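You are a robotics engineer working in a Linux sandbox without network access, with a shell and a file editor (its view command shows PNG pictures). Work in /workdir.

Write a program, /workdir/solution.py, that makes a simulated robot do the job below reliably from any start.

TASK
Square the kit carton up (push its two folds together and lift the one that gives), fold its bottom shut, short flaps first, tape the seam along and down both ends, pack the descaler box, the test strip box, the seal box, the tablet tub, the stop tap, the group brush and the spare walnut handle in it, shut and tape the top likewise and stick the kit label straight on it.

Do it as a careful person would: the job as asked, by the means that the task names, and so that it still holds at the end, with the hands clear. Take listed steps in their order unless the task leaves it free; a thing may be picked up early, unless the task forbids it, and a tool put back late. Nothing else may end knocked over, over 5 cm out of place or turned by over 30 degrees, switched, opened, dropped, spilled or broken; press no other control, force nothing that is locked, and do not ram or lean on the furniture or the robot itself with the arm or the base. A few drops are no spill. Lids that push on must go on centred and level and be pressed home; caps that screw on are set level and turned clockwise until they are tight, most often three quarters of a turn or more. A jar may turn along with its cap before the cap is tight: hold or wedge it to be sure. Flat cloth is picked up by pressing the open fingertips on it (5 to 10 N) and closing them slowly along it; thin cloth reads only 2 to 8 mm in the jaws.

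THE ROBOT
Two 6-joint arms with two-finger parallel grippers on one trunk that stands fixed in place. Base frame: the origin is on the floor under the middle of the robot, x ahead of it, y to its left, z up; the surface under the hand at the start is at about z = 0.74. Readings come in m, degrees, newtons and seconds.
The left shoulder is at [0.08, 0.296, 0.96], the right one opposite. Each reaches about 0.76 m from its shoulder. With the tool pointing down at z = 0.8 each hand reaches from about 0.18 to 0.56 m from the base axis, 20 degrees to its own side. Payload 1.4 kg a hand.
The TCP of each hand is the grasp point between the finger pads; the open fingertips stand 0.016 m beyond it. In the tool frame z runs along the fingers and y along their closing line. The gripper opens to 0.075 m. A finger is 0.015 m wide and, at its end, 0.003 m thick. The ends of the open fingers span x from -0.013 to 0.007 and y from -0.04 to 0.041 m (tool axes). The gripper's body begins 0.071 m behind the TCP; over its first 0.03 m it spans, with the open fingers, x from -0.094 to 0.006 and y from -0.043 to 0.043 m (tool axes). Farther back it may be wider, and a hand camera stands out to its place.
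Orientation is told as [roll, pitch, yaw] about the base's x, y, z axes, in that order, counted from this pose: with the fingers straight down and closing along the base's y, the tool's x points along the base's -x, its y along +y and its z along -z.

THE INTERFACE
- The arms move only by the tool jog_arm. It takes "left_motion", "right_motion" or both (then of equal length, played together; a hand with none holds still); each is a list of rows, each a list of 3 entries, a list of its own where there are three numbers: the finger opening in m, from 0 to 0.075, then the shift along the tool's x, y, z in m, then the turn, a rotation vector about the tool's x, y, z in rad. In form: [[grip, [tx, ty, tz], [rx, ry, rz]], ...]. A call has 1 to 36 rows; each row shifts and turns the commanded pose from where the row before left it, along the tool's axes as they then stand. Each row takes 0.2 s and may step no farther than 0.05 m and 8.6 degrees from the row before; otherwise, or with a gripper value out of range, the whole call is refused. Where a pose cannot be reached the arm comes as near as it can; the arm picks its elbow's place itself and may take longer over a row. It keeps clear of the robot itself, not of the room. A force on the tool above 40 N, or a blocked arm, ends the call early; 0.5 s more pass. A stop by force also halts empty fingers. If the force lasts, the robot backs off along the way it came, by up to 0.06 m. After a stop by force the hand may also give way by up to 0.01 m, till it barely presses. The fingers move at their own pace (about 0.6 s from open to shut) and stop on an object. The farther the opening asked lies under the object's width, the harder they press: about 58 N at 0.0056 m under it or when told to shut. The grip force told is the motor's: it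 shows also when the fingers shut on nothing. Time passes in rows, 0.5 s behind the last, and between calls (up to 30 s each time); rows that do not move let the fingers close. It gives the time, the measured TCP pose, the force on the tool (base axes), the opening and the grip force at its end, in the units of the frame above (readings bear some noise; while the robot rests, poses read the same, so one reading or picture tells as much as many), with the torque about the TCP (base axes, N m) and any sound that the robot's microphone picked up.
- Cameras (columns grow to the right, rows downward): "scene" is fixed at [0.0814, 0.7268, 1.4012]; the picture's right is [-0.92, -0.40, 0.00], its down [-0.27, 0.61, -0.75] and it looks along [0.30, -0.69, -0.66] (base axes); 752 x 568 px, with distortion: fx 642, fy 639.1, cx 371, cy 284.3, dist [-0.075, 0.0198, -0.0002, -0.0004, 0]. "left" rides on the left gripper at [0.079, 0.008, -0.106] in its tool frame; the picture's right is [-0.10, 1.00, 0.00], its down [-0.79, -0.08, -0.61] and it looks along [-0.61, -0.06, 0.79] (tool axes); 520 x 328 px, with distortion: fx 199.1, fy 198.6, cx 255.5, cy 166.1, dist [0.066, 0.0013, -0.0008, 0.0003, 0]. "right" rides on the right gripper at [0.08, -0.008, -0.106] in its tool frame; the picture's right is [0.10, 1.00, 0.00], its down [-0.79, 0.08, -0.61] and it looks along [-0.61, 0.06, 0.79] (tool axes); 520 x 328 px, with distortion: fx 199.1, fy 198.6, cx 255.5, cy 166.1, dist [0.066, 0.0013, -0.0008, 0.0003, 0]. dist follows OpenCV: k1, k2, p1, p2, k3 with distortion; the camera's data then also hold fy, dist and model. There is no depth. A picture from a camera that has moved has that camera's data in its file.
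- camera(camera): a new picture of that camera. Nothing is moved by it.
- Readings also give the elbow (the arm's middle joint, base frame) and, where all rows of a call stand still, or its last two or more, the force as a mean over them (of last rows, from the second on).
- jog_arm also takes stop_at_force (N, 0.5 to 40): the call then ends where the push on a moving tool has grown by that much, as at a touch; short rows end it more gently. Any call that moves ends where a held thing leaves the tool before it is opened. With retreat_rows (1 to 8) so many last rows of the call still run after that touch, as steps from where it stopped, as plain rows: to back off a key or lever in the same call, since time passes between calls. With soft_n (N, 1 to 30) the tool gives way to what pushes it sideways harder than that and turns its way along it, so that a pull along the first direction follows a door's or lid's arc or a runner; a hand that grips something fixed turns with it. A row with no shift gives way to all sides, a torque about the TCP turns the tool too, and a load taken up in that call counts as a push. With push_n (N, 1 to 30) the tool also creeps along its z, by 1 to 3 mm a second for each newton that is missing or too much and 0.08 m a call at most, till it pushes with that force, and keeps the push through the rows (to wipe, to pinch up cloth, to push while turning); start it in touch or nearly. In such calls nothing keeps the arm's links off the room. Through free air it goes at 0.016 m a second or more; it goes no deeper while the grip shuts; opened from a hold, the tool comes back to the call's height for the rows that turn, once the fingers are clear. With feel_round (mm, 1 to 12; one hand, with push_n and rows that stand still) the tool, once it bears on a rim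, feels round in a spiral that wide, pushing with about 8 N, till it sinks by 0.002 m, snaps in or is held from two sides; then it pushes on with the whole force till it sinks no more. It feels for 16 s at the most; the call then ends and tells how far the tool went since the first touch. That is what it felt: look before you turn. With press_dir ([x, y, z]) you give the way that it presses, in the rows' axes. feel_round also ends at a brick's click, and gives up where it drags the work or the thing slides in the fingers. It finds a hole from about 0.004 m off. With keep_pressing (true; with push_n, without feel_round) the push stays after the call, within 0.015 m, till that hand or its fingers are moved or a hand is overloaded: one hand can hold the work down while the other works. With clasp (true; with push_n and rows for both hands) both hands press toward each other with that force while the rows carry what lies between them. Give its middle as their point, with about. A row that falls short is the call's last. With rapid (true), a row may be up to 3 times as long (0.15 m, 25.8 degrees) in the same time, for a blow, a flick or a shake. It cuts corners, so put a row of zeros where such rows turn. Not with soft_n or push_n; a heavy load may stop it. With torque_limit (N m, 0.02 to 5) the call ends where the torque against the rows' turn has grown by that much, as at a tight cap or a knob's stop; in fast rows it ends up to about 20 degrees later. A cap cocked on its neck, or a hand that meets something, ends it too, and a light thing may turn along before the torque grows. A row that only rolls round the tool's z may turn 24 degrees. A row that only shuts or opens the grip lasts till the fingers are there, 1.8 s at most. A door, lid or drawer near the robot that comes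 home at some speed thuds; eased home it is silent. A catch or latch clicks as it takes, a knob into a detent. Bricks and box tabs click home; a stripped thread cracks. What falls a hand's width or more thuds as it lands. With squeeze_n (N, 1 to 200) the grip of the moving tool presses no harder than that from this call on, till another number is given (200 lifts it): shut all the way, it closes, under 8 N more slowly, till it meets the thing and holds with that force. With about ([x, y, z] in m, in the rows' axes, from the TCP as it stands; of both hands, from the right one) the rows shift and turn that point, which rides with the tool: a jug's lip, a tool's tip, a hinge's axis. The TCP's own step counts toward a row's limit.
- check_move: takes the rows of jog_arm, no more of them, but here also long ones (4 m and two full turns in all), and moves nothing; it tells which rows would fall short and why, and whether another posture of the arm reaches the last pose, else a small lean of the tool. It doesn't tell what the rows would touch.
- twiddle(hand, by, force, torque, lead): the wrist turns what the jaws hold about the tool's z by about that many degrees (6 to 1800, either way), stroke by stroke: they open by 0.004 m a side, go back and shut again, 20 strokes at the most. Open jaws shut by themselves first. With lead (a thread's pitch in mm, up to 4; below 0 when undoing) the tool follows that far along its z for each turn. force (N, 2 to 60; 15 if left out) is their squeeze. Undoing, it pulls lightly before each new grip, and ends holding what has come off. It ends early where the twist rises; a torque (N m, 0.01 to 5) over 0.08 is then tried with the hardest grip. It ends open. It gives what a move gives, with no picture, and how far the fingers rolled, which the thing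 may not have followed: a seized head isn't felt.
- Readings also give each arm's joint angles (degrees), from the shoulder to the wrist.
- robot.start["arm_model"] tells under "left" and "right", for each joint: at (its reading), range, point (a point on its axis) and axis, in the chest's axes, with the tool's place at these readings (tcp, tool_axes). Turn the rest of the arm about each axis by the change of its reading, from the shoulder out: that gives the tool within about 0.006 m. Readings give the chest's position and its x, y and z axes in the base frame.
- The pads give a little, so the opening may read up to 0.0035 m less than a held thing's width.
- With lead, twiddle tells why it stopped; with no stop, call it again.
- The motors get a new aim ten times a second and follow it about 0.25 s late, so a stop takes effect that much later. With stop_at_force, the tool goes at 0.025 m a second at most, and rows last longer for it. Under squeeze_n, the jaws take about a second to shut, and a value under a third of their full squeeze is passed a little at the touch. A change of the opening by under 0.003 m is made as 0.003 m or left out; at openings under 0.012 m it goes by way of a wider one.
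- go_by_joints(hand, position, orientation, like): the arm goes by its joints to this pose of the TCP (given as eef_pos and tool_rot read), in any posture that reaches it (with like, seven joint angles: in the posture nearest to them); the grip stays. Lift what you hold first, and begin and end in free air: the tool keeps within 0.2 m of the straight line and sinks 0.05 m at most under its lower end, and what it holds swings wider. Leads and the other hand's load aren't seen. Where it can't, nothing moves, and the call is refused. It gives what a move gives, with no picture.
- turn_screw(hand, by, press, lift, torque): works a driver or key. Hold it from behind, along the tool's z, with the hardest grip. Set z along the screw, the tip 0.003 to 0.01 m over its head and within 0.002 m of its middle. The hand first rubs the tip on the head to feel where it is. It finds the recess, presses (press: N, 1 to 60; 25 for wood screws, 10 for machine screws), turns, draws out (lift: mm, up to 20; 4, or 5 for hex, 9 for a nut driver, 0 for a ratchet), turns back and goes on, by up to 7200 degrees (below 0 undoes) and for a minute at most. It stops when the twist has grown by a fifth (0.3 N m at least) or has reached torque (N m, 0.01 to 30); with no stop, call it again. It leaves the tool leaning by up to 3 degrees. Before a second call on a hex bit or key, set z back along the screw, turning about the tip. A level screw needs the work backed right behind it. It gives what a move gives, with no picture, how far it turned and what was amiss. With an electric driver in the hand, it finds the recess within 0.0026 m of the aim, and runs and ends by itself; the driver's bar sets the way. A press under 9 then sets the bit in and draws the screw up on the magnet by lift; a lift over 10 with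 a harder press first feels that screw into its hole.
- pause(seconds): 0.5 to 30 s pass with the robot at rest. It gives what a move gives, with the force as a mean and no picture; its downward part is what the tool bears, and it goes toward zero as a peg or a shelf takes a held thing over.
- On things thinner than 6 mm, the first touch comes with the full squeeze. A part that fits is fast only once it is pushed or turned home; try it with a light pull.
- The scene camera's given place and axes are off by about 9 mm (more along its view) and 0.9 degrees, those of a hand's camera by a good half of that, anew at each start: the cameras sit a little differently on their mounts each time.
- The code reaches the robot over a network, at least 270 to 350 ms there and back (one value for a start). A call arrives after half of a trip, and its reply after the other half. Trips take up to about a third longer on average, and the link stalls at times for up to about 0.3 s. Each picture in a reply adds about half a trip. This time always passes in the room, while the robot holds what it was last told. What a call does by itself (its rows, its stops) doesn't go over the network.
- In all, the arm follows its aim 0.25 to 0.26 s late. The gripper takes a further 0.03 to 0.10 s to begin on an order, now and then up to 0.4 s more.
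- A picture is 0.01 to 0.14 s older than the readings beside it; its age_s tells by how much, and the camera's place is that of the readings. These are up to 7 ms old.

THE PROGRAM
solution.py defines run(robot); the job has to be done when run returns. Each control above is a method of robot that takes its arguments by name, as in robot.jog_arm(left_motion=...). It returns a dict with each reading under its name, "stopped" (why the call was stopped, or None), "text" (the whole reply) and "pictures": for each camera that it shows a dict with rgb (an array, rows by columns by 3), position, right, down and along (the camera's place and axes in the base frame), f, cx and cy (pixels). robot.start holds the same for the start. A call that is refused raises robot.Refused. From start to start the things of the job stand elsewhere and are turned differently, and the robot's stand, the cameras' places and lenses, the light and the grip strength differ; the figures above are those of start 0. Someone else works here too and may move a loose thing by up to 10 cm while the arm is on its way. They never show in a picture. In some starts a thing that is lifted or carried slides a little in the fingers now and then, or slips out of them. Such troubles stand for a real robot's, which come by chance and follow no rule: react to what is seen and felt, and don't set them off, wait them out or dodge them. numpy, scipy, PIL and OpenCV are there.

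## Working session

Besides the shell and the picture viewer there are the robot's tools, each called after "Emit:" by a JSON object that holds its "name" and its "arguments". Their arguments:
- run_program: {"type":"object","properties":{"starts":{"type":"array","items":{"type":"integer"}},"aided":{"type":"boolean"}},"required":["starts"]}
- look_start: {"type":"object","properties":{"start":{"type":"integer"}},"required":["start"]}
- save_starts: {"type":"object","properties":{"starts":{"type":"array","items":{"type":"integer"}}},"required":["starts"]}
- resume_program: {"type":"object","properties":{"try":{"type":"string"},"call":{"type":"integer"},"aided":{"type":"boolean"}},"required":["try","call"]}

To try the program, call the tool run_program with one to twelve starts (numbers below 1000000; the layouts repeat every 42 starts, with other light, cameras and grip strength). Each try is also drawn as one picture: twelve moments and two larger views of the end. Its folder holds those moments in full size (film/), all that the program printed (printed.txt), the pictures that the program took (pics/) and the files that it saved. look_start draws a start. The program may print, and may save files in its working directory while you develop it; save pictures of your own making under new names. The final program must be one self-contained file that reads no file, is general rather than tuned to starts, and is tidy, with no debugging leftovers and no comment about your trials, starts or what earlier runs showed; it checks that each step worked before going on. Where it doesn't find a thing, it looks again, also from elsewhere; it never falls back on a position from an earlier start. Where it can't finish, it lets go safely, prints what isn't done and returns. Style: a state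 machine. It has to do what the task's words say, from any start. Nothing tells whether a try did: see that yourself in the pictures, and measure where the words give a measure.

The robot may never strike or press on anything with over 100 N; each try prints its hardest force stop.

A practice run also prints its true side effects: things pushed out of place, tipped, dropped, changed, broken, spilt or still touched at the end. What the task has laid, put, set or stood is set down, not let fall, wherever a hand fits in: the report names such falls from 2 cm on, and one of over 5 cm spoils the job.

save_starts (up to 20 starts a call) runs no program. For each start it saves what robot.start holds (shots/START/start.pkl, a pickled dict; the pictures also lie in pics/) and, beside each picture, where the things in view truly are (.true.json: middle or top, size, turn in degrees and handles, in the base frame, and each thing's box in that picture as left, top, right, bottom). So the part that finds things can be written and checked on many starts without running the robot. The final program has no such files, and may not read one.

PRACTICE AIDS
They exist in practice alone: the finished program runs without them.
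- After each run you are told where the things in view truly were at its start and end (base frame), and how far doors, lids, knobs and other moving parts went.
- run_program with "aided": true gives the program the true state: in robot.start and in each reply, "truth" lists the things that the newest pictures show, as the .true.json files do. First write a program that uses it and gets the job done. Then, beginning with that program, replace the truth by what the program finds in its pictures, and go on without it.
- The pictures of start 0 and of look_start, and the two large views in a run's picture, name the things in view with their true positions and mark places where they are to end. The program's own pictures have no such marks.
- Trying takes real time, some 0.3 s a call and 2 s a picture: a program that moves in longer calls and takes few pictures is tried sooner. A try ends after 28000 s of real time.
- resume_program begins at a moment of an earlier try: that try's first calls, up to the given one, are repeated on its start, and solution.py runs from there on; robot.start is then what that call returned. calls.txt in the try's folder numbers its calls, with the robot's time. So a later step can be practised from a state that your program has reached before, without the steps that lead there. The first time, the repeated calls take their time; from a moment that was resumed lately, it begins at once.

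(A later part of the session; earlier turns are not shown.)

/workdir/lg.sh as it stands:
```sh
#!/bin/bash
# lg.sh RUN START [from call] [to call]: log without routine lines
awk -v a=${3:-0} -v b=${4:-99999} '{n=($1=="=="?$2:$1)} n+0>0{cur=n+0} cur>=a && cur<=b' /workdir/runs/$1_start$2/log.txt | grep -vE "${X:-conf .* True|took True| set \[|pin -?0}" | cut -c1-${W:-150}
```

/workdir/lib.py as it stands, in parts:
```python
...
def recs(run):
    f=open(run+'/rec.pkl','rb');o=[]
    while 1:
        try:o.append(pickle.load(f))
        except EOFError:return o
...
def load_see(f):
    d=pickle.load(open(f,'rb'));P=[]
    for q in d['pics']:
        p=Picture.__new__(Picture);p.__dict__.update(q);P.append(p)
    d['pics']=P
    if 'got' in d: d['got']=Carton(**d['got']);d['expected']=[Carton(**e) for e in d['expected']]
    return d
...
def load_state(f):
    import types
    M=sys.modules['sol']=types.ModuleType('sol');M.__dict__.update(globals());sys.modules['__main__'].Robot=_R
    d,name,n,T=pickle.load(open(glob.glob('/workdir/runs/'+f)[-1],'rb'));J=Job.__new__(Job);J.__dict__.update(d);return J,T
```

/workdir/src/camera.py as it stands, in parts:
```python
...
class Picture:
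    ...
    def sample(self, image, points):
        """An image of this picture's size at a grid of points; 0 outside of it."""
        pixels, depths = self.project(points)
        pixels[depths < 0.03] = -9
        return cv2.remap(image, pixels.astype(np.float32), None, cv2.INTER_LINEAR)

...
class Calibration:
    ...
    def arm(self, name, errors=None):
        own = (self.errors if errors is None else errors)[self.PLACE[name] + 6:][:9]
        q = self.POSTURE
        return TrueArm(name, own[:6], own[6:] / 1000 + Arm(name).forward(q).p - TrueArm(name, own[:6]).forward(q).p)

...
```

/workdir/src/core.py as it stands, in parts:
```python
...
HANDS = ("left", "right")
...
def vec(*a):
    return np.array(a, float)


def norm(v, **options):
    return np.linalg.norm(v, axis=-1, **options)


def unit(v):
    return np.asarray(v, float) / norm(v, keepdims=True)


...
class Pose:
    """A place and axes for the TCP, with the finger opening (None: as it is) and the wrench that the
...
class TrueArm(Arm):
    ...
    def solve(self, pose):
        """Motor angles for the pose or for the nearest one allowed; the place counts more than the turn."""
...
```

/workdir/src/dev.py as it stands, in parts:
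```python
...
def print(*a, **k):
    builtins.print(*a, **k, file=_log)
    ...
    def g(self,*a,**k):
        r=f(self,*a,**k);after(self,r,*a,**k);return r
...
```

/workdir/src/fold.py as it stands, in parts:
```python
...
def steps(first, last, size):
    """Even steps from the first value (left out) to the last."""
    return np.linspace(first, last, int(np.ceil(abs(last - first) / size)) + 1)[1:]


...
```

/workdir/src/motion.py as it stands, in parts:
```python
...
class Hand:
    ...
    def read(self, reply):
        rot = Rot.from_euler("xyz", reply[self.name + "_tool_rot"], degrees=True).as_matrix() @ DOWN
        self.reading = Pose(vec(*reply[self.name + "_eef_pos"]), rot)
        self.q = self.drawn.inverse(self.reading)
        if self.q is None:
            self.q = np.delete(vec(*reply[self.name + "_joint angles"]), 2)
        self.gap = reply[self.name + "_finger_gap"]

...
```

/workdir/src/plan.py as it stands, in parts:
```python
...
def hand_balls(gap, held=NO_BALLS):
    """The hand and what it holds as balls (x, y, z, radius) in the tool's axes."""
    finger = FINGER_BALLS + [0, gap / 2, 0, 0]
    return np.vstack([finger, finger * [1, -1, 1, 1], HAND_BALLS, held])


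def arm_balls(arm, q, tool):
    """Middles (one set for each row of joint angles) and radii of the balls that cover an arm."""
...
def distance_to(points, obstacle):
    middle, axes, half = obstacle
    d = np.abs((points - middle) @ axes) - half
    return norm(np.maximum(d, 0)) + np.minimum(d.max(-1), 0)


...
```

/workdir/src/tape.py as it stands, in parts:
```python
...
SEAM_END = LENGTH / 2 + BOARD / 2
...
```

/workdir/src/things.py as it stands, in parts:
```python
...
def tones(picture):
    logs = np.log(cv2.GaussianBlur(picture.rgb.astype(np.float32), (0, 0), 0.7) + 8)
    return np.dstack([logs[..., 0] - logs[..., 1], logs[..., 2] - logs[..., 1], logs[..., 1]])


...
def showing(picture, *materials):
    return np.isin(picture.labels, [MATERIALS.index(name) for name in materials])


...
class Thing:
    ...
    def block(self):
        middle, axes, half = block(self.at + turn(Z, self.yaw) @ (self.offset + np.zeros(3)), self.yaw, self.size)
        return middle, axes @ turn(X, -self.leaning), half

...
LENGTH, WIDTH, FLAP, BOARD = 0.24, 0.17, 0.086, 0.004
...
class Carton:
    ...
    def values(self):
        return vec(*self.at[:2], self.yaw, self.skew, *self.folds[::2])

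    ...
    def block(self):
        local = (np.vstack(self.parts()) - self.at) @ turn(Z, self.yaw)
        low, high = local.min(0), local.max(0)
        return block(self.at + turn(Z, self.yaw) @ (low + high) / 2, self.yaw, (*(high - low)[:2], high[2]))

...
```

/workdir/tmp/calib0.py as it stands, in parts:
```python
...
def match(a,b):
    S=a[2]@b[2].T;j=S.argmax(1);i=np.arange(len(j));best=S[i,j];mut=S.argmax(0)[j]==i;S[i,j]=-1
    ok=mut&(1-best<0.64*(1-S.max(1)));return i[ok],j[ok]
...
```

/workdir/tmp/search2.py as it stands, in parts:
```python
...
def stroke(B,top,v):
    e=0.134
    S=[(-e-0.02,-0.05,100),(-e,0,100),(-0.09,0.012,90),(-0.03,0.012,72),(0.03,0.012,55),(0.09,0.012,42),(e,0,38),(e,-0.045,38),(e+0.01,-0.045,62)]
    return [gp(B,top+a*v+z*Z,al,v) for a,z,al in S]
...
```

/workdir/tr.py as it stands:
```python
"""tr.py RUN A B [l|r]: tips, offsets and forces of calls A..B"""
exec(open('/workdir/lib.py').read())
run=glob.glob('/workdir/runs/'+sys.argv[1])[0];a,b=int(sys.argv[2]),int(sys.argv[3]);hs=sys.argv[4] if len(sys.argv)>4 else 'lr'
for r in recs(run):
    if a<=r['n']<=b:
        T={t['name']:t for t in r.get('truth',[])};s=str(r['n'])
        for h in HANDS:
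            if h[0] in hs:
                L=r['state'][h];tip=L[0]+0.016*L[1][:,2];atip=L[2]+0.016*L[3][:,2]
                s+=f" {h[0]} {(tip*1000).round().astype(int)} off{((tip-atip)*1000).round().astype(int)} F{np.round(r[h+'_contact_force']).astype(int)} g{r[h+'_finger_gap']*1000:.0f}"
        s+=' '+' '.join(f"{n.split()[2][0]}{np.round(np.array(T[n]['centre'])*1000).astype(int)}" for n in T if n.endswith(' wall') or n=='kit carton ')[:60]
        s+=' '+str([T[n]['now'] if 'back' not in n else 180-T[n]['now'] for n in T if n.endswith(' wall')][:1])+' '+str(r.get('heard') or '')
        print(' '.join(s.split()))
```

```bash
cd /workdir && cat > tmp/tp.py <<'E'
exec(open('/workdir/lib.py').read())
for f in sys.argv[1:]:
    d=load_see('/workdir/runs/'+f);c=d['got'];u,w=c.along,c.across;print(f)
    for s in (-1,1):
        pts=c.top+s*(SEAM_END+BOARD/2)*u-steps(0.01,0.038,0.007)[:,None]*Z
        patches=pts[:,None]+vec(-0.008,0.008,-0.055,-0.04,0.04,0.055)[:,None]*w
        for k,p in enumerate(d['pics']):
            dot=unit(p.place-pts)@(s*u)
            seen=(p.sample(np.float32(showing(p,"cardboard","tape","orange","walnut","brass","black")),patches)>0.99).all(1)
            if dot.max()<0.1 or not seen.any(): continue
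            o=''
            for v in ((1,-1,0),(1,0,-1)):
                W=p.sample(np.float32(tones(p)@v),patches);o+=' '+str(((W[:,:2].mean(1)-np.median(W[:,2:],1))*100).round().astype(int))
            print('  ',s,k,p.name[0],'dot %.2f d%.2f'%(dot.mean(),norm(p.place-pts).mean()),seen*1,o)
E
python3 tmp/tp.py 085_start4/tape_514.pkl 085_start7/tape_511.pkl 085_start8/tape_685.pkl 085_start11/tape_619.pkl 085_start5/tape_953.pkl 085_start7/tape_1127.pkl 085_start45/tape_1046.pkl 085_start10/tape_607.pkl
```

```text
085_start4/tape_514.pkl
   -1 2 s dot 0.44 d0.91 [1 1 1 1]  [74 72 71 71] [44 43 41 40]
   -1 3 l dot 0.69 d0.20 [1 1 1 1]  [65 66 63 63] [40 39 36 37]
   1 4 r dot 0.21 d0.17 [1 1 1 1]  [5 3 1 1] [ -6  -9 -15 -13]
085_start7/tape_511.pkl
   -1 0 l dot 0.61 d0.32 [1 1 1 1]  [53 53 52 52] [26 26 26 24]
   -1 3 l dot 0.67 d0.20 [1 1 1 1]  [43 41 44 43] [24 19 22 22]
   1 4 r dot 0.21 d0.16 [1 1 1 1]  [14  9  8  6] [-11 -14 -13 -13]
085_start8/tape_685.pkl
   -1 0 l dot 0.63 d0.33 [1 1 1 1]  [50 51 46 47] [29 27 18 26]
   -1 3 l dot 0.69 d0.21 [1 1 1 1]  [42 41 39 38] [24 19 18 15]
   1 4 r dot 0.21 d0.17 [1 1 1 1]  [11  6  4  3] [ -8 -12 -18 -18]
085_start11/tape_619.pkl
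   -1 3 l dot 0.68 d0.21 [1 1 1 1]  [55 56 54 58] [33 35 30 33]
   1 4 r dot 0.21 d0.18 [1 1 1 1]  [6 3 1 2] [-12 -14 -16 -15]
085_start5/tape_953.pkl
   -1 0 l dot 0.59 d0.36 [1 1 1 1]  [-2  1 -2  0] [ 5  0 -3  1]
   -1 3 l dot 0.69 d0.20 [1 1 1 1]  [ 1 -1 -1  1] [1 0 0 1]
085_start7/tape_1127.pkl
   -1 0 l dot 0.60 d0.36 [1 1 1 1]  [-1  1  1  1] [-2 -3  0 -1]
   -1 2 s dot 0.76 d0.95 [1 1 1 1]  [0 0 1 1] [-3  0 -1 -2]
   -1 3 l dot 0.70 d0.19 [0 1 1 1]  [ 0  0  0 -1] [-2  1 -2 -1]
   1 4 r dot 0.37 d0.16 [1 1 1 1]  [41 38 37 37] [24 19 19 13]
085_start45/tape_1046.pkl
   -1 0 l dot 0.60 d0.37 [1 1 1 1]  [ 0 -2  0  1] [-3 -4 -5  1]
   -1 2 s dot 0.62 d1.21 [1 1 1 1]  [-3  0  0 -1] [-3 -3 -4 -3]
   -1 3 l dot 0.67 d0.21 [1 1 1 1]  [ 3 -1 -2  0] [ 0 -4 -4 -1]
   1 4 r dot 0.24 d0.18 [1 1 1 1]  [17 11 10  9] [ -8 -11 -12 -12]
085_start10/tape_607.pkl
   -1 0 l dot 0.61 d0.32 [1 1 1 1]  [53 52 51 48] [30 28 27 25]
   -1 3 l dot 0.67 d0.20 [1 1 1 1]  [49 46 46 47] [28 27 24 25]
   1 4 r dot 0.37 d0.17 [1 1 1 1]  [36 32 33 29] [19 15 16 10]
```

```bash
cd /workdir && awk '$1>=530 && $1<=544' runs/085_start4/stroke.txt | cut -c1-100; echo; awk '$1>=1112 && $1<=1136' runs/085_start8/stroke.txt | cut -c1-100; echo;  awk '$1>=855 && $1<=869' runs/085_start11/stroke.txt | cut -c1-100; W=170 ./lg.sh 085 4 514 640
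```

```text
530 [-158 -55] a106 H0 V0 at -161 2 -59 true -164 -4 -65 g22 C -2 32 -1 
531 [-158 -55] a106 H0 V0 at -159 1 -59 true -161 -5 -63 g22 C -0 31 -1 
532 [-138 -55] a106 H0 V0 at -138 -0 -53 true -139 -7 -59 g22 C 16 20 -1 
533 [-134 -55] a106 H3 V0 at -91 9 -53 true -88 3 -57 g22 C 41 0 -1 
535 [-134 -55] a106 H7 V0 at -39 17 -39 true -28 14 -41 g22 C 48 -24 -1 
536 [-39 -49] a106 H7 V0 at 23 5 -56 true 31 2 -61 g22 C 56 -45 -1 
538 [-23 8] a102 H1 V1 at -59 -27 7 true -61 -35 0 g22 C 44 -64 -1 
539 [-13 8] a102 H1 V1 at -29 -13 -2 true -31 -20 -7 g22 C 44 -64 -1 
540 [-13 8] a102 H1 V1 at -28 -7 -4 true -31 -15 -10 g22 C 44 -64 -1 
541 [-13 8] a102 H1 V1 at -29 -4 -6 true -33 -11 -13 g22 C 44 -64 -1 
542 [-13 8] a102 H1 V1 at -29 -2 -7 true -32 -8 -13 g22 C 44 -64 -1 
543 [-13 8] a102 H1 V1 at -28 -2 -7 true -32 -8 -13 g22 C 44 -64 -1 
544 [-13 8] a99 H2 V4 at -26 5 -20 true -29 -2 -26 g22 C 44 -64 -1 

1112 [-148 -6] a106 H2 V0 at -149 0 -6 true -151 -18 -5 g22 C -9 -1 -1 
1113 [-148 -0] a106 H2 V0 at -144 -2 2 true -144 -18 4 g22 C -9 -1 -1 
1114 [-148 6] a106 H2 V0 at -139 -1 9 true -138 -18 10 g22 C -9 -1 -1 
1116 [-132 8] a102 H1 V1 at -116 1 11 true -116 -16 10 g22 C -9 -1 -1 
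1117 [-122 8] a99 H2 V4 at -106 2 11 true -103 -15 11 g22 C -9 -1 -1 
1118 [-122 8] a99 H2 V8 at -109 4 10 true -103 -16 12 g22 C -9 -1 -1 
1119 [-116 8] a97 H2 V9 at -108 2 10 true -104 -14 11 g22 C -9 -1 -1 
1120 [-106 8] a94 H2 V10 at -107 1 10 true -104 -16 11 g22 C -9 -1 -1 
1123 [-89 10] a87 H2 V7 at -98 -5 11 true -94 -21 11 g22 C -8 -2 -1 
1124 [-73 11] a82 H2 V7 at -81 -6 11 true -78 -23 11 g22 C -8 -2 -1 
1125 [-56 11] a77 H2 V7 at -62 -4 12 true -58 -22 11 g22 C -8 -2 -1 
1126 [-39 12] a72 H2 V7 at -41 -2 12 true -39 -20 11 g22 C -8 -2 -1 
1127 [-22 12] a67 H2 V7 at -25 -2 13 true -23 -20 11 g22 C -8 -2 -1 
1128 [-6 13] a62 H2 V7 at -7 -1 13 true -6 -17 11 g22 C -8 -2 -1 
1129 [11 13] a57 H2 V7 at 9 -1 13 true 10 -19 11 g22 C -8 -2 -1 
1130 [28 13] a52 H2 V7 at 27 1 13 true 28 -16 10 g22 C -8 -2 -1 
1131 [45 13] a47 H2 V7 at 43 -2 13 true 46 -20 10 g22 C -9 -3 -1 rip
1132 [61 13] a42 H2 V7 at 63 -3 13 true 64 -20 10 g22 C -8 -2 -1 
1133 [78 13] a37 H2 V7 at 80 -1 13 true 82 -20 10 g22 C -8 -2 -1 
1134 [95 13] a34 H2 V7 at 94 -1 13 true 95 -20 10 g22 C -8 -2 -1 
1135 [101 13] a34 H2 V7 at 102 -1 13 true 103 -20 10 g22 C -8 -2 -1 
1136 [107 13] a34 H2 V7 at 123 12 -24 true 126 -6 -32 g22 C -9 -3 -1 snap

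857 [-100 14] a87 H2 V7 at -109 -1 15 true -108 8 11 g22 C -11 17 -1 
858 [-82 15] a82 H2 V7 at -89 -2 15 true -87 7 11 g22 C -11 17 -1 
859 [-65 15] a77 H2 V7 at -69 -3 16 true -68 6 11 g22 C -11 17 -1 
860 [-47 16] a72 H2 V7 at -48 -2 17 true -49 6 11 g22 C -11 17 -1 
861 [-29 17] a67 H2 V7 at -30 -0 17 true -31 7 11 g22 C -11 17 -1 rip
862 [-11 17] a62 H2 V7 at -13 -1 17 true -14 6 11 g22 C -11 17 -1 rip
863 [6 17] a57 H2 V7 at 6 -0 17 true 3 5 11 g22 C -11 17 -1 rip
864 [24 17] a52 H2 V7 at 23 -2 17 true 21 4 10 g22 C -11 17 -1 rip
865 [42 17] a47 H2 V7 at 42 -1 16 true 41 4 10 g22 C -11 17 -1 rip
866 [60 16] a43 H2 V7 at 59 -1 16 true 57 2 10 g22 C -11 17 -1 rip
867 [77 16] a38 H2 V7 at 77 -1 15 true 74 5 11 g22 C -11 17 -1 rip
868 [95 15] a34 H2 V7 at 95 -1 15 true 92 2 10 g22 C -11 17 -1 
869 [101 15] a34 H2 V7 at 118 21 -39 true 120 26 -49 g22 C -12 16 -1 
514 tape False ['TTTTTTTTTTTTTTTTTTTTTTT', 'TTTT', '...T'] y-33 t90 th=89 bb=90 fb=90 lb=90 rb=90 
== 514 889s take_gun
== 525 915s tape_seam
!! ['right hand out of reach, approached as far as the arm can: row 8 (row 8: the arm would meet the other arm; short by 0.006 m and 0.0 degrees)']
Trouble in tape_seam: the roller has slipped off the top
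== 544 951s recover
!! ['left hand out of reach, approached as far as the arm can: row 2 (row 2: the arm would meet the other arm; short by 0.006 m and 0.0 degrees)']
556 975s let go | r [ 0.47  -0.575  0.766] off[39 19  2] 5d g22  y-82 t90 th=89 fb=90 lb=90 
570 SEE q0.91 n6 569 158 y-81 s90 f90/90 err [-1 -1  1] max 4 y-82 t90 th=89 bb=90 fb=90 lb=90 rb=90 
== 570 994s check_tape
576 SEE q0.93 n3 569 159 y-81 s90 f90/90 err [-1  0  1] max 2 y-82 t90 th=89 bb=90 fb=90 lb=90 rb=90 
!! reach 579 right 10 11 -50.0 [0.592 0.007 0.977] None
582 tape False ['TTTTTTTTTTTTT.TTTTTTTTT', 'TTTT', 'TTTT'] y-82 t90 th=89 bb=90 fb=90 lb=90 rb=90 
!! reach 583 right 8 9 -50.0 [0.513 0.05  0.979] None
!! reach 584 right 0 6 -50.0 [0.513 0.05  0.973] None
590 1032s slide  y-64 t90 th=89 bb=90 fb=90 lb=90 rb=90 
596 SEE q0.94 n3 390 3 y-63 s90 f90/90 err [-2  0  1] max 5 y-64 t90 th=89 bb=90 fb=90 lb=90 rb=90 
== 596 1038s take_gun
601 conf tape gun False q0.56 v2.0 -43,-21,-3
605 spot tape gun True q0.60 v2.0 1,5,0
605 took False r z[ 0.1  0.  -1. ] tw0 gap75
== 605 1056s take_gun
621 spot tape gun True q0.64 v2.0 3,5,1
621 took False r z[ 0.1  0.  -1. ] tw0 gap75
== 621 1080s take_gun
625 conf tape gun False q0.73 v2.0 3,5,1
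629 spot tape gun True q0.64 v2.0 3,5,1
```

```bash
cd /workdir && cat > tmp/cm.py <<'E'
"""cm.py RUN A B: true carton place per call"""
exec(open('/workdir/lib.py').read())
run=glob.glob('/workdir/runs/'+sys.argv[1])[0];a,b=int(sys.argv[2]),int(sys.argv[3]);last=None
for r in recs(run):
    if a<=r['n']<=b:
        T={t['name']:t for t in r.get('truth',[])};s=''
        for n in (sys.argv[4:] or ['kit carton']):
            if n in T: s+=f" {(np.array(T[n].get('handles',[T[n]['centre']])[0])*1000).round().astype(int)} y{T[n]['yaw']:.0f} t{T[n]['tilt']:.0f}"
        if s!=last: print(r['n'],s,*[f"{h[0]}{(r['state'][h][0]*1000).round().astype(int)} g{r[h+'_finger_gap']*1000:.0f}" for h in HANDS],r.get('heard') or '')
        last=s
E
python3 tmp/cm.py 085_start4 505 533; python3 tmp/cm.py 085_start11 805 840; python3 tmp/cm.py 085_start8 1070 1105;  W=170 ./lg.sh 085 4 596 722 | head -30
```

```text
505  [390 -77 876] y-33 t90 l[ 341  216 1082] g75 r[ 316 -194 1081] g75 
516  [484 -78 876] y-88 t90 l[269 419 990] g75 r[ 448 -556  845] g75 
526  [472  34 876] y-79 t90 l[268 419 990] g75 r[ 656 -147 1063] g22 
530  [470  42 876] y-79 t90 l[399  27 890] g60 r[ 644 -141 1049] g22 
531  [469  44 876] y-79 t90 l[399  28 890] g60 r[ 643 -138 1050] g22 
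532  [461  62 876] y-81 t90 l[399  28 890] g60 r[ 625 -126 1055] g22 
533  [451  92 876] y-84 t90 l[399  28 890] g60 r[ 603 -109 1044] g22 
805  [399 -69 876] y-30 t90 l[271 421 988] g30 r[ 415 -580  837] g38 
815  [401 -68 876] y-29 t90 l[314  84 975] g75 r[542 -40 947] g75 
819  [402 -95 876] y-43 t90 l[269 421 988] g75 r[ 452 -521  851] g75 
829  [401 -90 876] y-41 t90 l[269 421 988] g75 r[ 667 -124 1064] g22 
831  [400 -90 876] y-41 t90 l[429  16 947] g60 r[ 667 -124 1064] g22 
833  [401 -90 876] y-41 t90 l[429  17 946] g60 r[ 655 -125 1056] g22 
835  [400 -90 876] y-41 t90 l[429  17 946] g60 r[ 626 -119 1068] g22 
836  [401 -90 876] y-41 t90 l[428  16 947] g60 r[ 627 -119 1067] g22 
837  [400 -90 876] y-41 t90 l[428  16 947] g60 r[ 631 -117 1066] g23 
1070  [401 -72 876] y-34 t90 l[268 421 990] g30 r[ 390 -597  842] g38 
1084  [408 -77 876] y-37 t90 l[268 421 990] g75 r[ 411 -562  846] g75 
596 SEE q0.94 n3 390 3 y-63 s90 f90/90 err [-2  0  1] max 5 y-64 t90 th=89 bb=90 fb=90 lb=90 rb=90 
== 596 1038s take_gun
601 conf tape gun False q0.56 v2.0 -43,-21,-3
605 spot tape gun True q0.60 v2.0 1,5,0
605 took False r z[ 0.1  0.  -1. ] tw0 gap75
== 605 1056s take_gun
621 spot tape gun True q0.64 v2.0 3,5,1
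621 took False r z[ 0.1  0.  -1. ] tw0 gap75
== 621 1080s take_gun
625 conf tape gun False q0.73 v2.0 3,5,1
629 spot tape gun True q0.64 v2.0 3,5,1
642 spot tape gun True q0.64 v2.0 2,5,0
642 took False r z[ 0.1  0.  -1. ] tw0 gap75
== 642 1114s take_gun
658 spot tape gun True q0.63 v2.0 3,4,2
658 took False r z[ 0.1  0.  -1. ] tw0 gap75
== 658 1139s take_gun
674 spot tape gun True q0.62 v2.0 2,4,-0
674 took False r z[ 0.1  0.  -1. ] tw0 gap75
== 674 1163s take_gun
690 spot tape gun True q0.63 v2.0 2,5,-0
690 took False r z[ 0.1  0.  -1. ] tw0 gap75
== 690 1187s take_gun
706 spot tape gun True q0.62 v2.0 3,4,3
706 took False r z[ 0.1  0.  -1. ] tw0 gap75
== 706 1211s take_gun
722 spot tape gun True q0.63 v2.0 3,5,1
722 took False r z[ 0.1  0.  -1. ] tw0 gap75
GIVE UP
== 722 1235s give_up
```

```bash
cd /workdir && cat > tmp/cl.py <<'E'
"""cl.py RUN STATE A B: clearance of each arm to the carton of that state, at the end of each call"""
exec(open('/workdir/lib.py').read())
J,T=load_state(sys.argv[1]+'/state_'+sys.argv[2]+'*');run='/workdir/runs/'+sys.argv[1];a,b=int(sys.argv[3]),int(sys.argv[4])
calls={int(l.split()[0].strip('.:')):l for l in open(run+'/calls.txt') if l.split()[0].strip('.:').isdigit()}
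for r in recs(run):
    if a<=r['n']<=b:
        s=str(r['n']);T={t['name']:t for t in r.get('truth',[])}
        for h in J.hands.values():
            p,R=r['state'][h.name][:2];q=h.arm.solve(Pose(p,R));m,rad=arm_balls(h.arm,q,hand_balls(r[h.name+'_finger_gap']))
            d=distance_to(m[0],J.carton.block())-rad;s+=f" {h.name[0]}{(p*1000).round().astype(int)} c{d.min()*1000:.0f}@{d.argmin()} F{np.round(r[h.name+'_contact_force']).astype(int)}"
        print(s,T['kit carton']['yaw'] if 'kit carton' in T else '',calls.get(r['n'],'').strip()[:60])
E
python3 tmp/cl.py 085_start4 514 505 517; python3 tmp/cl.py 085_start11 817 811 820; sed -n 1,60p src/camera.py | grep -n "def view_of" ; grep -n -A12 "^def view_of" src/*.py; grep -n -A8 "def block" src/things.py
```

```text
505 l[ 341  216 1082] c157@15 F[2 0 1] r[ 316 -194 1081] c176@10 F[0 0 0] -33.0 505 877.6 s pause
506 l[ 341  216 1082] c157@15 F[2 0 1] r[ 316 -194 1081] c176@10 F[0 0 0] -33.0 506 877.9 s camera
507 l[ 341  216 1082] c157@15 F[2 0 1] r[ 316 -194 1081] c176@10 F[0 0 0] -33.0 507 878.4 s camera
508 l[ 341  216 1082] c157@15 F[2 0 1] r[ 316 -194 1081] c176@10 F[0 0 0] -33.0 508 879.0 s camera
509 l[309  80 977] c38@15 F[-1  2 -1] r[ 316 -194 1081] c176@10 F[ 1 -1  0] -33.0 509 881.3 s jog_arm
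510 l[309  80 977] c38@15 F[1 0 0] r[ 316 -194 1081] c176@10 F[0 0 0] -33.0 510 882.6 s pause
511 l[309  80 977] c38@15 F[1 0 0] r[ 316 -194 1081] c176@10 F[0 0 0] -33.0 511 883.0 s camera
512 l[309  80 977] c38@15 F[-1  0  1] r[521 -63 947] c-2@15 F[6 3 2] -33.0 512 887.6 s jog_arm
513 l[309  80 977] c38@15 F[0 0 0] r[520 -64 946] c-3@15 F[0 0 1] -33.0 513 888.9 s pause
514 l[309  80 977] c38@15 F[0 0 0] r[520 -64 946] c-3@15 F[0 0 1] -33.0 514 889.3 s camera
515 l[269 420 990] c249@19 F[3 2 1] r[520 -64 946] c-4@15 F[ 0 -1  1] -33.0 515 894.5 s jog_arm
516 l[269 419 990] c249@19 F[1 0 1] r[ 448 -556  845] c318@25 F[ 3 -1  1] -88.0 516 903.4 s jog_arm
517 l[269 419 990] c249@19 F[1 1 0] r[ 426 -597  835] c347@0 F[-2  3 -1] -88.0 517 904.8 s jog_arm
811 l[ 370  198 1044] c106@15 F[-1  0  0] r[ 346 -217 1082] c190@10 F[1 1 1] -30.0 811 1380.1 s camera
812 l[314  84 975] c35@10 F[-2  4 -2] r[ 346 -217 1082] c190@10 F[0 0 0] -30.0 812 1382.2 s jog_arm
813 l[314  84 975] c35@10 F[0 0 1] r[ 346 -217 1082] c190@10 F[1 0 1] -30.0 813 1383.6 s pause
814 l[314  84 975] c35@10 F[0 0 1] r[ 346 -217 1082] c190@10 F[1 0 1] -30.0 814 1383.9 s camera
815 l[314  84 975] c35@10 F[ 0  0 -1] r[542 -40 947] c-0@10 F[-7 -6 -3] -29.0 815 1388.0 s jog_arm
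816 l[314  84 975] c35@10 F[1 0 0] r[544 -39 949] c1@10 F[-2 -2 -2] -29.0 816 1389.4 s pause
817 l[314  84 975] c35@10 F[1 0 0] r[544 -39 949] c1@10 F[-2 -2 -2] -29.0 817 1389.8 s camera
818 l[269 421 987] c244@19 F[-2 -2 -3] r[544 -39 949] c1@10 F[-5 -5 -2] -29.0 818 1394.9 s jog_arm
819 l[269 421 988] c245@19 F[ 0 -1 -1] r[ 452 -521  851] c287@25 F[ 4 -2  0] -43.0 819 1403.7 s jog_arm
820 l[269 421 988] c245@19 F[ 0 -1 -1] r[ 411 -579  836] c350@0 F[ 2 -2  0] -43.0 820 1406.2 s jog_arm
src/camera.py:153:def view_of(target, distance, azimuth, elevation, roll=0.0, dip=14.0):
src/camera.py-154-    """The pose in which a hand's camera looks this way at the target, with the fingers pointing `dip` under it."""
src/camera.py-155-    way = cos(elevation) * heading(azimuth) - sin(elevation) * Z
src/camera.py-156-    R = turn(way, roll) @ tool_axes(way, -sin(elevation) * heading(azimuth) - cos(elevation) * Z) @ turn(Y, dip)
src/camera.py-157-    return Pose(target - distance * way - R @ HAND_CAMERA, R)
src/camera.py-158-
src/camera.py-159-
src/camera.py-160-def in_view(pose, points):
src/camera.py-161-    """The share of these points that a hand's camera shows from this pose."""
src/camera.py-162-    down, right, depth = (((points - pose.p) @ pose.R - HAND_CAMERA) @ turn(Y, -37.6)).T * [[-1], [1], [1]]
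src/camera.py-163-    eye = pose.p + pose.R @ HAND_CAMERA
src/camera.py-164-    return np.mean((-0.7 * depth < down) & (down < 0.1 * depth) & (np.abs(right) < 1.1 * depth) & ~blocked(eye, points - eye, STAND[0]))
src/camera.py-165-
168:    def block(self):
169-        middle, axes, half = block(self.at + turn(Z, self.yaw) @ (self.offset + np.zeros(3)), self.yaw, self.size)
170-        return middle, axes @ turn(X, -self.leaning), half
171-
172-    def guesses(self, pictures, near, within, allowed):
173-        """The likeliest places and turns: where the parts' tops show their materials, with something else round them."""
174-        cell = 0.004 if self.size[0] < 0.2 else 0.008
175-        half = int(np.abs(np.vstack(self.parts)[:, :2]).max() * 1.42 / cell) + 5
176-        xs, ys = (np.arange(-within - half * cell, within + half * cell, cell) + middle for middle in near[:2])
--
346:    def block(self):
347-        local = (np.vstack(self.parts()) - self.at) @ turn(Z, self.yaw)
348-        low, high = local.min(0), local.max(0)
349-        return block(self.at + turn(Z, self.yaw) @ (low + high) / 2, self.yaw, (*(high - low)[:2], high[2]))
350-
351-    def fitted(self, pictures):
352-        """The carton like this one that suits the pictures best, and its fit."""
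353-        tube, springing = self.folds[1] == 0 and not self.shut, self.folds[1] == 90 and self.folds[0] < 90
354-        steps = (0.008, 0.008, 3.0, 6.0 * tube, 10.0 * springing, 10.0 * springing)
```

```bash
cd /workdir && python3 tr.py 085_start4 605 618 r | cut -c1-100; python3 tmp/cm.py 085_start4 490 625 'blue tape gun' | cut -c1-110; sed -n 140,166p src/things.py; sed -n 196,300p src/things.py
```

```text
605 r [ 385 -506 962] off[29 12 -1] F[ 1 -1 0] g75 l[340 112 876] b[471 39 876] [89.2]
606 r [ 515 -544 831] off[44 24 8] F[-1 1 0] g60 l[340 112 876] [89.2]
607 r [ 515 -544 831] off[44 24 8] F[-1 1 0] g60 l[340 112 876] [89.2]
608 r [ 515 -544 831] off[44 24 8] F[-1 1 0] g60 l[340 112 876] [89.2]
609 r [ 515 -544 831] off[44 24 8] F[-1 1 0] g60 l[340 112 876] [89.2]
610 r [ 516 -550 801] off[49 26 8] F[ 3 -3 0] g60 l[340 112 876] [89.2]
611 r [ 510 -553 797] off[43 23 4] F[ 6 -4 -1] g60 l[340 112 876] [89.2]
612 r [ 509 -551 794] off[42 24 1] F[ 3 -2 0] g60 l[340 112 876] [89.2]
613 r [ 508 -551 794] off[41 24 1] F[ 1 -1 0] g60 l[340 112 876] [89.2]
614 r [ 511 -551 790] off[42 23 42] F[-2 -3 13] g60 l[340 112 876] [89.2]
615 r [ 511 -551 790] off[42 23 42] F[-1 -2 13] g60 l[340 112 876] [89.2]
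616 r [ 511 -551 790] off[42 24 42] F[-1 -4 13] g60 l[340 112 876] [89.2]
617 r [ 507 -553 829] off[41 24 7] F[ 5 -6 0] g60 l[340 112 876] [89.2]
618 r [ 421 -486 967] off[30 12 4] F[-2 1 -1] g75 l[340 112 876] [89.2]
490  [ 226  130 1101] y-31 t92 l[453  65 950] g29 r[ 245  121 1074] g22 snap
492  [ 196  153 1089] y-30 t91 l[453  65 950] g29 r[ 215  143 1063] g22 
493  [ 197  153 1088] y-31 t91 l[470  89 998] g30 r[ 214  143 1062] g22 
495  [ 428 -605  821] y45 t4 l[268 420 989] g30 r[ 452 -582  818] g22 
496  [ 400 -617  811] y40 t1 l[268 420 989] g30 r[ 425 -597  808] g22 
497  [ 400 -616  810] y40 t1 l[268 420 989] g30 r[ 425 -596  807] g22 
498  [ 402 -616  810] y40 t0 l[268 420 989] g30 r[ 427 -595  808] g22 
499  [ 405 -617  778] y40 t1 l[268 420 989] g30 r[ 431 -596  775] g22 
500  [ 406 -618  770] y40 t1 l[268 420 989] g30 r[ 432 -596  767] g22 
501  [ 407 -618  769] y40 t0 l[268 420 989] g30 r[ 434 -597  767] g38 
504  l[ 341  216 1082] g75 r[ 316 -194 1081] g75 
516  [ 407 -618  769] y40 t0 l[269 419 990] g75 r[ 448 -556  845] g75 
524  [ 407 -618  780] y40 t0 l[269 419 990] g75 r[ 433 -596  773] g22 
525  [ 407 -618  813] y40 t0 l[269 419 990] g75 r[ 432 -597  806] g22 
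526  [ 658 -161 1097] y129 t94 l[268 419 990] g75 r[ 656 -147 1063] g22 
527  [ 658 -161 1098] y129 t94 l[ 436   -2 1032] g60 r[ 656 -147 1063] g22 
528  [ 658 -161 1098] y129 t95 l[ 437   -2 1029] g60 r[ 656 -147 1063] g22 
529  [ 657 -161 1098] y128 t95 l[399  27 890] g60 r[ 656 -147 1063] g22 
530  [ 645 -155 1083] y129 t94 l[399  27 890] g60 r[ 644 -141 1049] g22 
531  [ 644 -152 1085] y129 t94 l[399  28 890] g60 r[ 643 -138 1050] g22 
532  [ 626 -139 1089] y128 t95 l[399  28 890] g60 r[ 625 -126 1055] g22 
533  [ 607 -122 1078] y142 t93 l[399  28 890] g60 r[ 603 -109 1044] g22 
534  [ 607 -122 1078] y143 t92 l[413  18 887] g60 r[ 602 -108 1045] g22 
535  [ 589  -99 1072] y152 t91 l[414  17 887] g60 r[ 582  -86 1041] g22 
536  [ 532  -56 1062] y150 t90 l[411  18 886] g60 r[ 526  -43 1032] g22 
537  [ 528  -52 1059] y152 t90 l[397  27 885] g60 r[ 522  -39 1029] g22 
538  [ 523  -57 1162] y68 t98 l[398  28 885] g60 r[ 530  -48 1129] g22 
539  [ 490  -53 1154] y67 t98 l[398  28 885] g60 r[ 497  -43 1121] g22 
540  [ 484  -57 1152] y62 t98 l[397  28 885] g60 r[ 490  -47 1119] g22 
541  [ 479  -58 1150] y52 t98 l[396  29 885] g60 r[ 485  -49 1117] g22 
542  [ 477  -60 1150] y51 t98 l[395  28 885] g60 r[ 484  -50 1117] g22 
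544  [ 471  -54 1138] y37 t96 l[391  31 884] g60 r[ 478  -46 1105] g22 
545  [ 471  -54 1135] y39 t95 l[387  33 878] g75 r[ 477  -46 1103] g22 
546  [ 469  -53 1135] y40 t95 l[380  38 885] g75 r[ 476  -45 1103] g22 
547  [ 447  -83 1187] y27 t100 l[382  35 892] g75 r[ 456  -74 1154] g22 
548  [ 436  -71 1192] y39 t100 l[274 420 981] g75 r[ 445  -63 1159] g22 
549  [ 435  -71 1192] y39 t100 l[274 421 981] g75 r[ 445  -63 1159] g22 
551  [ 447 -597  817] y44 t1 l[268 419 989] g75 r[ 472 -574  808] g22 
552  [ 440 -599  812] y44 t1 l[268 419 989] g75 r[ 464 -578  805] g22 
555  [ 443 -599  782] y43 t1 l[268 419 989] g75 r[ 468 -576  774] g22 
556  [ 445 -598  774] y43 t1 l[268 419 989] g75 r[ 470 -575  766] g22 
557  [ 443 -599  769] y43 t0 l[268 419 989] g75 r[ 470 -575  764] g38 
560  l[ 341  214 1083] g75 r[ 318 -192 1093] g75 
598  [ 443 -599  769] y43 t0 l[267 418 988] g75 r[ 474 -577  842] g60 
616  [ 443 -598  769] y43 t0 l[266 418 988] g75 r[ 509 -553  806] g60 
@dataclass(eq=False)
class Thing:
    """A rigid thing, known by the outline of its convex parts in their materials. Its axes stand on the table.
    It is gripped across its y, at `hold` (x and the fingertips' height), where it is `width` wide."""
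    name: str
    materials: list
    parts: list
    size: tuple
    others: float = -0.3
    least: float = 0.33
    yaws: range = range(0, 360, 15)
    offset: np.ndarray = 0.0
    leaning: float = 0.0
    hold: tuple = (0.0, 0.005)
    width: float = 0.0
    squeeze: float = 10.0
    weight: float = 0.4
    balls: np.ndarray = None
    at: np.ndarray = None
    yaw: float = 0.0
    misses: int = 0

    def fills(self, gap):
        return 0.55 * self.width < gap < self.width + 0.008

    def placed(self, values):
        return [on_table(values) + part @ turn(Z, values[2]).T for part in self.parts]
        found.sort(reverse=True)
        return [found[0][1:]] + [guess[1:] for guess in found if abs(wrap(guess[3] - found[0][3])) > 60][:1]

    def fit(self, pictures, guess):
        steps = (0.004, 0.004, min(6.0, 0.5 / self.size[0]) * (len(self.yaws) > 1))
        return fit_outline(self.placed, guess, steps, pictures, self.materials, self.others)

    def find(self, pictures, near, within, allowed):
        """Looks for the thing round a place; tells whether it was seen."""
        fits = [self.fit(pictures, guess) for guess in self.guesses(pictures, near, within, allowed)]
        fit = max(fits, key=lambda fit: fit.agreement * min(fit.views, 1))
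        if fit.agreement * min(fit.views / 0.6, 1) < self.least or fit.views < 0.4 or not allowed(on_table(fit.values)):
            return False
        self.at, self.yaw = on_table(fit.values), wrap(fit.values[2])
        return True

    def confirm(self, pictures):
        """Whether close pictures show the thing about where it is known to be; if so, the place is made exact."""
        fit = self.fit(pictures, vec(*self.at[:2], self.yaw))
        at, yaw = on_table(fit.values), fit.values[2]
        if fit.agreement < 0.45 or fit.views < 0.2 or norm(at - self.at) > 0.012 or abs(yaw - self.yaw) > 12:
            return False
        self.at, self.yaw = at, yaw
        return True


def box_thing(name, material, length, width, height):
    return Thing(name, [material], [slab(-length / 2, length / 2, width / 2, 0, height)], (length, width, height),
                 others=-0.1, yaws=range(0, 180, 15), hold=(0.0, height - 0.018), width=width, squeeze=8.0)


def kit_items():
    return [box_thing("descaler box", "green", 0.095, 0.048, 0.034),
            box_thing("test strip box", "orange", 0.075, 0.034, 0.022),
            box_thing("seal box", "yellow", 0.06, 0.05, 0.026),
            Thing("tablet tub", ["blue"], [disc(0, 0, 0.026, 0.03, 0.039)], (0.052, 0.052, 0.039),
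                  others=-0.6, yaws=range(1), hold=(0.0, 0.018), width=0.052),
            Thing("stop tap", ["brass", "red"], [slab(-0.026, 0.026, 0.0105, 0, 0.021), slab(-0.019, 0.019, 0.005, 0.03, 0.036)],
                  (0.052, 0.024, 0.036), others=0.0, yaws=range(0, 180, 15), width=0.022, squeeze=20.0, weight=1.0),
            Thing("group brush", ["black"], [slab(-0.0635, 0.04, 0.006, 0.001, 0.012), slab(0.04, 0.0635, 0.009, 0, 0.026)],
                  (0.127, 0.022, 0.03), others=0.6, hold=(0.01, 0.003), width=0.013, squeeze=20.0),
            Thing("spare walnut handle", ["walnut"], [slab(-0.0575, 0.01, 0.013, 0.002, 0.026), slab(0.01, 0.042, 0.009, 0.005, 0.023),
                                                      slab(0.042, 0.0575, 0.004, 0.01, 0.018)],
                  (0.115, 0.032, 0.028), others=0.6, hold=(-0.008, 0.005), width=0.03, squeeze=20.0)]


def tools():
    facing = range(-135, -44, 9)
    leaflet = np.vstack([slab(-0.21, 0.21, 0.096, 0, 0), slab(-0.21, 0.21, 0, 0.265, 0.265) + 0.07 * Y])
    gun_balls = np.array([[x, 0, 0.029, 0.018] for x in (-0.05, -0.02, 0.01, 0.04)]
                         + [[x, y, 0.029, 0.032] for x, y in ((0.075, 0.005), (0.19, -0.018), (0.228, -0.024))]
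                         + [[0.135 + 0.03 * cos(a), 0.027 + 0.03 * sin(a), 0.029, 0.032] for a in range(0, 360, 60)])
    return [Thing("tape gun", ["blue"], [slab(-0.06, 0.06, 0.011, 0.014, 0.044), disc(0.135, 0.027, 0.037, 0.05, 0.055)],
                  (0.307, 0.125, 0.058), others=-0.6, offset=vec(0.094, 0.018, 0),
                  hold=(0.04, 0.008), width=0.022, squeeze=200.0, weight=4.0, balls=gun_balls),
            Thing("label", ["white"], [slab(-0.038, 0.038, 0.057, 0.075, 0.075)], (0.12, 0.148, 0.075),
                  others=-0.8, least=0.55, yaws=facing, offset=0.012 * Y),
            Thing("leaflet", ["white", "grey"], [leaflet], (0.42, 0.17, 0.36), others=0.0, yaws=facing, leaning=25.0)]


def table_edges(pictures):
    """The table's near right and far left corner."""
    xs, ys = np.arange(0.05, 0.9, 0.005), np.arange(-0.5, 0.9, 0.005)
    seen = sum(picture.sample(np.float32(showing(picture, "table")), grid(xs, ys)) for picture in pictures) > 1.5
    near, left = xs[np.argmax(seen.sum(1) > 30)], ys[::-1][np.argmax(seen.sum(0)[::-1] > 25)]
    return vec(near, left - 1.29), vec(near + 0.68, left)


# ---------------------------------------------------------------- the carton

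LENGTH, WIDTH, FLAP, BOARD = 0.24, 0.17, 0.086, 0.004
LONG_HINGE, SHORT_HINGE = 0.051, 0.047      # from the walls' middle
CARTON = ["cardboard", "tape"]


@dataclass(frozen=True, eq=False)
class Carton:
    """The carton's pose and shape. Its long walls run along `yaw`, to the right, and meet the short ones at
    `skew` degrees. Lying, `at` is under the lowest wall's middle; standing, under the tube's middle.
    `folds` tells how far the near, right, far and left flap are folded at the end that is up, or lying, that
    faces the robot. `shut` tells whether the other end is closed."""
    at: np.ndarray
    yaw: float
    skew: float = 2.0
    standing: bool = False
    folds: tuple = (0.0, 0.0, 0.0, 0.0)
    shut: bool = False

    @property
    def along(self):
        return heading(self.yaw)

    @property
    def across(self):
        return heading(self.yaw + 90)

    @property
    def middle(self):
        if self.standing:
            return self.at + (LONG_HINGE + (BOARD / 2 if self.shut else FLAP)) * Z
        return self.at + BOARD * Z + WIDTH / 2 * (cos(self.skew) * self.along + sin(self.skew) * Z)

    @property
    def top(self):
```

```bash
cd /workdir && W=170 ./lg.sh 085 5 1045 1079 | grep -v '^!!'; python3 tmp/cm.py 085_start5 1043 1067 'blue tape gun' | cut -c1-110; W=170 ./lg.sh 085 10 1115 1140 | grep -v '^!!';  W=170 ./lg.sh 085 44 891 935 | grep -v '^!!'; python3 tmp/cm.py 085_start44 891 930 'blue tape gun' | cut -c1-110
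```

```text
== 1045 1861s lay_gun
1057 1888s let go | r [ 0.393 -0.594  0.782] off[ 2  0 18] 2d g22 snap y-47 t90 th=88 lt=90 
Trouble in lay_gun: the move was stopped: stopped in row 2 (right hand): the force on the tool passed its limit at 51 N (the readings are from after the stop); the comman
== 1058 1889s recover
1067 SEE q0.92 n3 426 -23 y-46 s90 f90/90 err [-1 -1  1] max 3 y-47 t90 th=88 bt=90 ft=90 lt=90 rt=90 
== 1067 1903s check_tape
1073 SEE q0.92 n3 426 -23 y-46 s90 f90/90 err [-1 -1  1] max 3 y-47 t90 th=88 bt=90 ft=90 lt=90 rt=90 
1079 tape False ['TTTTTTTTTTTTTTTTTTTTTTT', '....', 'TTTT'] y-47 t90 th=88 bb=90 bt=90 ft=90 lt=90 rt=90 
== 1079 1918s take_gun
Traceback (most recent call last):
  File "solution.py", line 2605, in traced
    try: return state()
                ~~~~~^^
  File "solution.py", line 2346, in take_gun
    if self.grasp_ease(self.right, gun, gun_grasp(gun), gun.at, gun.yaw) < 0.008:
       ~~~~~~~~~~~~~~~^^^^^^^^^^^^^^^^^^^^^^^^^^^^^^^^^^^^^^^^^^^^^^^^^^
  File "solution.py", line 1329, in grasp_ease
    pose = grasp.at(at, yaw)
  File "solution.py", line 1294, in at
    return Pose(at + turn(Z, yaw) @ self.pose.p, turn(Z, yaw) @ self.pose.R)
                ~~~^~~~~~~~~~~~~~~~~~~~~~~~~~~~
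TypeError: unsupported operand type(s) for +: 'NoneType' and 'float'

Trouble in take_gun: unsupported operand type(s) for +: 'NoneType' and 'float'
== 1079 1918s recover
1043  [ 204  184 1029] y-43 t93 l[456  39 867] g29 r[ 219  168 1009] g22 
1045  [ 201  188 1029] y-41 t93 l[468  66 906] g30 r[ 218  169 1009] g22 
1047  [ 201  189 1029] y-41 t93 l[ 277  426 1005] g30 r[ 218  169 1009] g22 
1049  [ 623 -492  939] y77 t44 l[269 422 991] g30 r[ 630 -463  928] g22 snap
1050  [ 419 -592  835] y42 t5 l[269 422 991] g30 r[ 441 -572  835] g22 
1052  [ 376 -608  818] y40 t8 l[269 422 991] g30 r[ 397 -589  819] g22 
1053  [ 376 -608  817] y40 t9 l[269 422 991] g30 r[ 396 -590  817] g22 
1054  [ 372 -611  813] y40 t10 l[269 422 991] g30 r[ 393 -592  814] g22 
1056  [ 373 -613  777] y41 t20 l[269 422 991] g30 r[ 393 -594  782] g22 
1058  [ 361 -611  778] y45 t46 l[269 422 991] g30 r[ 370 -603  754] g39 
1060  [ 355 -612  769] y20 t0 l[269 422 991] g50 r[ 366 -598  754] g58 
1063  l[ 328  194 1041] g75 r[ 285 -183 1017] g75 
== 1115 1965s lay_gun
Trouble in lay_gun: the move was stopped: stopped in row 17 (right hand): the arm was blocked; the commanded pose is now the measured one
== 1119 1976s recover
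1126 1990s let go | r [ 0.432 -0.582  0.766] off[21 12  2] 5d g22 rip    snap y-47 t90 th=89 lt=90 
Trouble in recover: the move was stopped: stopped in row 2 (right hand): the force on the tool passed its limit at 40 N (the readings are from after the stop); the comman
== 1127 1992s recover
1136 SEE q0.91 n3 432 -23 y-47 s90 f90/90 err [-2  1  1] max 3 y-47 t90 th=89 bt=90 ft=90 lt=90 rt=90 
== 1136 2006s check_tape
891 SEE q0.92 n3 501 -43 y-44 s90 f63/51 err [-1  1  1] max 5 y-43 t90 th=89 bt=46 ft=46 lt=88 rb=90 rt=88 
== 891 1640s take_gun
== 901 1662s tape_seam
Trouble in tape_seam: the move was stopped: stopped in row 4 (right hand): the held thing left the tool; the commanded pose is now the measured one
== 902 1665s recover
920 spot tape gun True q0.63 v1.3 358,1206,-68
926 SEE q0.92 n3 500 -42 y-44 s90 f63/51 err [-2  2  1] max 6 y-43 t90 th=89 bt=46 ft=46 lt=88 rb=90 rt=88 
== 926 1700s check_tape
932 SEE q0.92 n3 500 -42 y-44 s90 f61/51 err [-2  2  1] max 6 y-43 t90 th=89 bt=46 ft=46 lt=88 rb=90 rt=88 
== 932 1706s take_gun
Trouble in take_gun: no place for the tape gun
== 932 1706s recover
891  [ 391 -621  769] y39 t0 l[ 399  176 1068] g75 r[ 400 -261 1068] g75 
900  [ 392 -620  779] y39 t0 l[268 419 990] g75 r[ 417 -598  773] g22 
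901  [ 390 -619  813] y39 t0 l[268 419 990] g75 r[ 415 -599  807] g22 
902  [ 443 -654  769] y48 t0 l[269 419 990] g75 r[ 526 -578  864] g0 
```

```bash
cd /workdir && cat > tmp/se.py <<'E'
import sys,glob,re,numpy as np
for run in sorted(glob.glob('/workdir/runs/%s_start*'%sys.argv[1])):
    S=[];last=-99
    for l in open(run+'/stroke.txt'):
        m=re.match(r'(\d+) \[(\S+) (\S+)\] a(\S+) .* at (\S+) (\S+) (\S+) true (\S+) (\S+) (\S+) g(\d+)',l)
        if not m: continue
        v=np.array(m.groups(),float)
        if v[0]-last>12: S.append([])
        last=v[0];S[-1].append(v)
    o=[]
    for s in S:
        s=np.array(s);e=s[:,7:10]-s[:,4:7];k=np.argmin(abs(s[:,3]-60)+1000*(s[:,2]<0))
        o.append('%d: %s %s'%(s[0,0],e[0].astype(int),e[k].astype(int)))
    print(run[-7:],' | '.join(o))
E
python3 tmp/se.py 085 | sed 's/\[ */[/g; s/  */ /g'; python3 tr.py 085_start8 200 206 l | cut -c1-80;  python3 tr.py 085_start16 210 216 lr | cut -c1-120; grep -h "left the tool" runs/08[1-5]_start*/log.txt | cut -c1-120
```

```text
start10 523: [3 3 -2] [2 2 -8] | 938: [1 -1 -1] [1 -1 -6] | 1046: [0 -4 -3] [0 -2 -7]
start11 536: [1 3 -3] [0 3 -6] | 635: [-1 3 -6] [-1 2 -7] | 734: [0 6 -6] [-2 3 -8] | 832: [-2 4 -4] [-1 7 -6]
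start12 
start13 
start16 
_start4 430: [-1 -1 -6] [-4 0 -6] | 530: [-3 -6 -6] [-3 -7 -6]
start44 429: [0 -2 -3] [-2 -1 -6]
start45 535: [-2 2 0] [1 6 -6] | 954: [-1 1 -2] [0 2 -8] | 1064: [-1 2 0] [-2 2 -4] | 1182: [-1 -3 -3] [0 1 -7] | 1291: [-4 -1 2] [1 1 -4]
start48 
_start5 459: [-2 3 -3] [-1 3 -5] | 856: [-3 0 -3] [-2 3 -7] | 978: [0 -4 -2] [-3 -4 -6]
_start7 430: [-1 1 -2] [-1 2 -6] | 526: [-3 6 -3] [-1 7 -5] | 622: [-2 0 -5] [-3 1 -8] | 1037: [-2 -2 -3] [-4 2 -6] | 1155: [-1 0 -2] [-2 1 -6] | 1273: [-3 -3 -2] [-2 1 -5] | 1389: [-2 0 -1] [-4 5 -6]
_start8 601: [1 1 -5] [0 2 -7] | 704: [1 3 -2] [0 3 -5] | 802: [-1 1 -2] [1 3 -6] | 901: [1 4 -3] [0 7 -6] | 1000: [1 6 -3] [2 6 -5] | 1099: [-1 -18 1] [1 -16 -2]
200 l [529 130 788] off[-1 1 0] F[2 0 1] g35 l[315 10 749] [2.0]
201 l [528 130 743] off[-1 1 0] F[ 3 -1 0] g35 l[315 10 749] [2.0]
202 l [528 131 741] off[-2 2 -2] F[ 1 -1 -1] g18 l[315 10 749] [2.0]
203 l [529 132 753] off[-1 3 -2] F[-4 2 0] g18 l[315 10 749] [2.0]
204 l [528 130 788] off[-2 1 0] F[ 5 -3 -2] g18 l[315 10 749] [2.0]
205 l [519 196 788] off[ 19 -174 0] F[0 0 0] g0 l[315 10 749] [2.0]
206 l [520 196 789] off[0 0 1] F[0 0 0] g20 l[315 10 749] [2.0]
210 l [202 173 826] off[1 0 0] F[-1 -1 0] g75 r [ 379 -605 834] off[2 0 1] F[0 0 0] g38 l[315 2 749] [2.0]
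211 l [196 181 798] off[0 1 0] F[ 0 -1 2] g75 r [ 379 -605 834] off[2 0 2] F[0 0 0] g38 l[315 2 749] [2.0]
212 l [188 189 756] off[0 1 0] F[ 0 -1 5] g75 r [ 379 -605 834] off[2 0 2] F[0 0 0] g38 l[315 2 749] [2.0]
213 l [188 190 756] off[0 2 0] F[ 1 -1 0] g48 r [ 379 -605 834] off[2 0 2] F[0 0 0] g38 l[315 2 749] [2.0]
214 l [188 190 766] off[ 0 1 -2] F[ 1 -1 -3] g48 r [ 379 -605 834] off[2 0 2] F[0 0 0] g38 l[315 2 749] [2.0]
215 l [197 181 801] off[1 0 2] F[0 0 0] g24 r [ 379 -605 834] off[2 0 1] F[-1 0 0] g38 l[315 2 749] [2.0]
216 l [197 181 801] off[0 0 0] F[0 0 0] g44 r [ 379 -605 834] off[2 0 2] F[ 0 -1 0] g38 l[315 2 749] [2.0]
Trouble in clear: the move was stopped: stopped in row 3 (left hand): the held thing left the tool; the commanded pose i
Trouble in tape_seam: the move was stopped: stopped in row 4 (right hand): the held thing left the tool; the commanded p
Trouble in clear: the move was stopped: stopped in row 5 (left hand): the held thing left the tool; the commanded pose i
```

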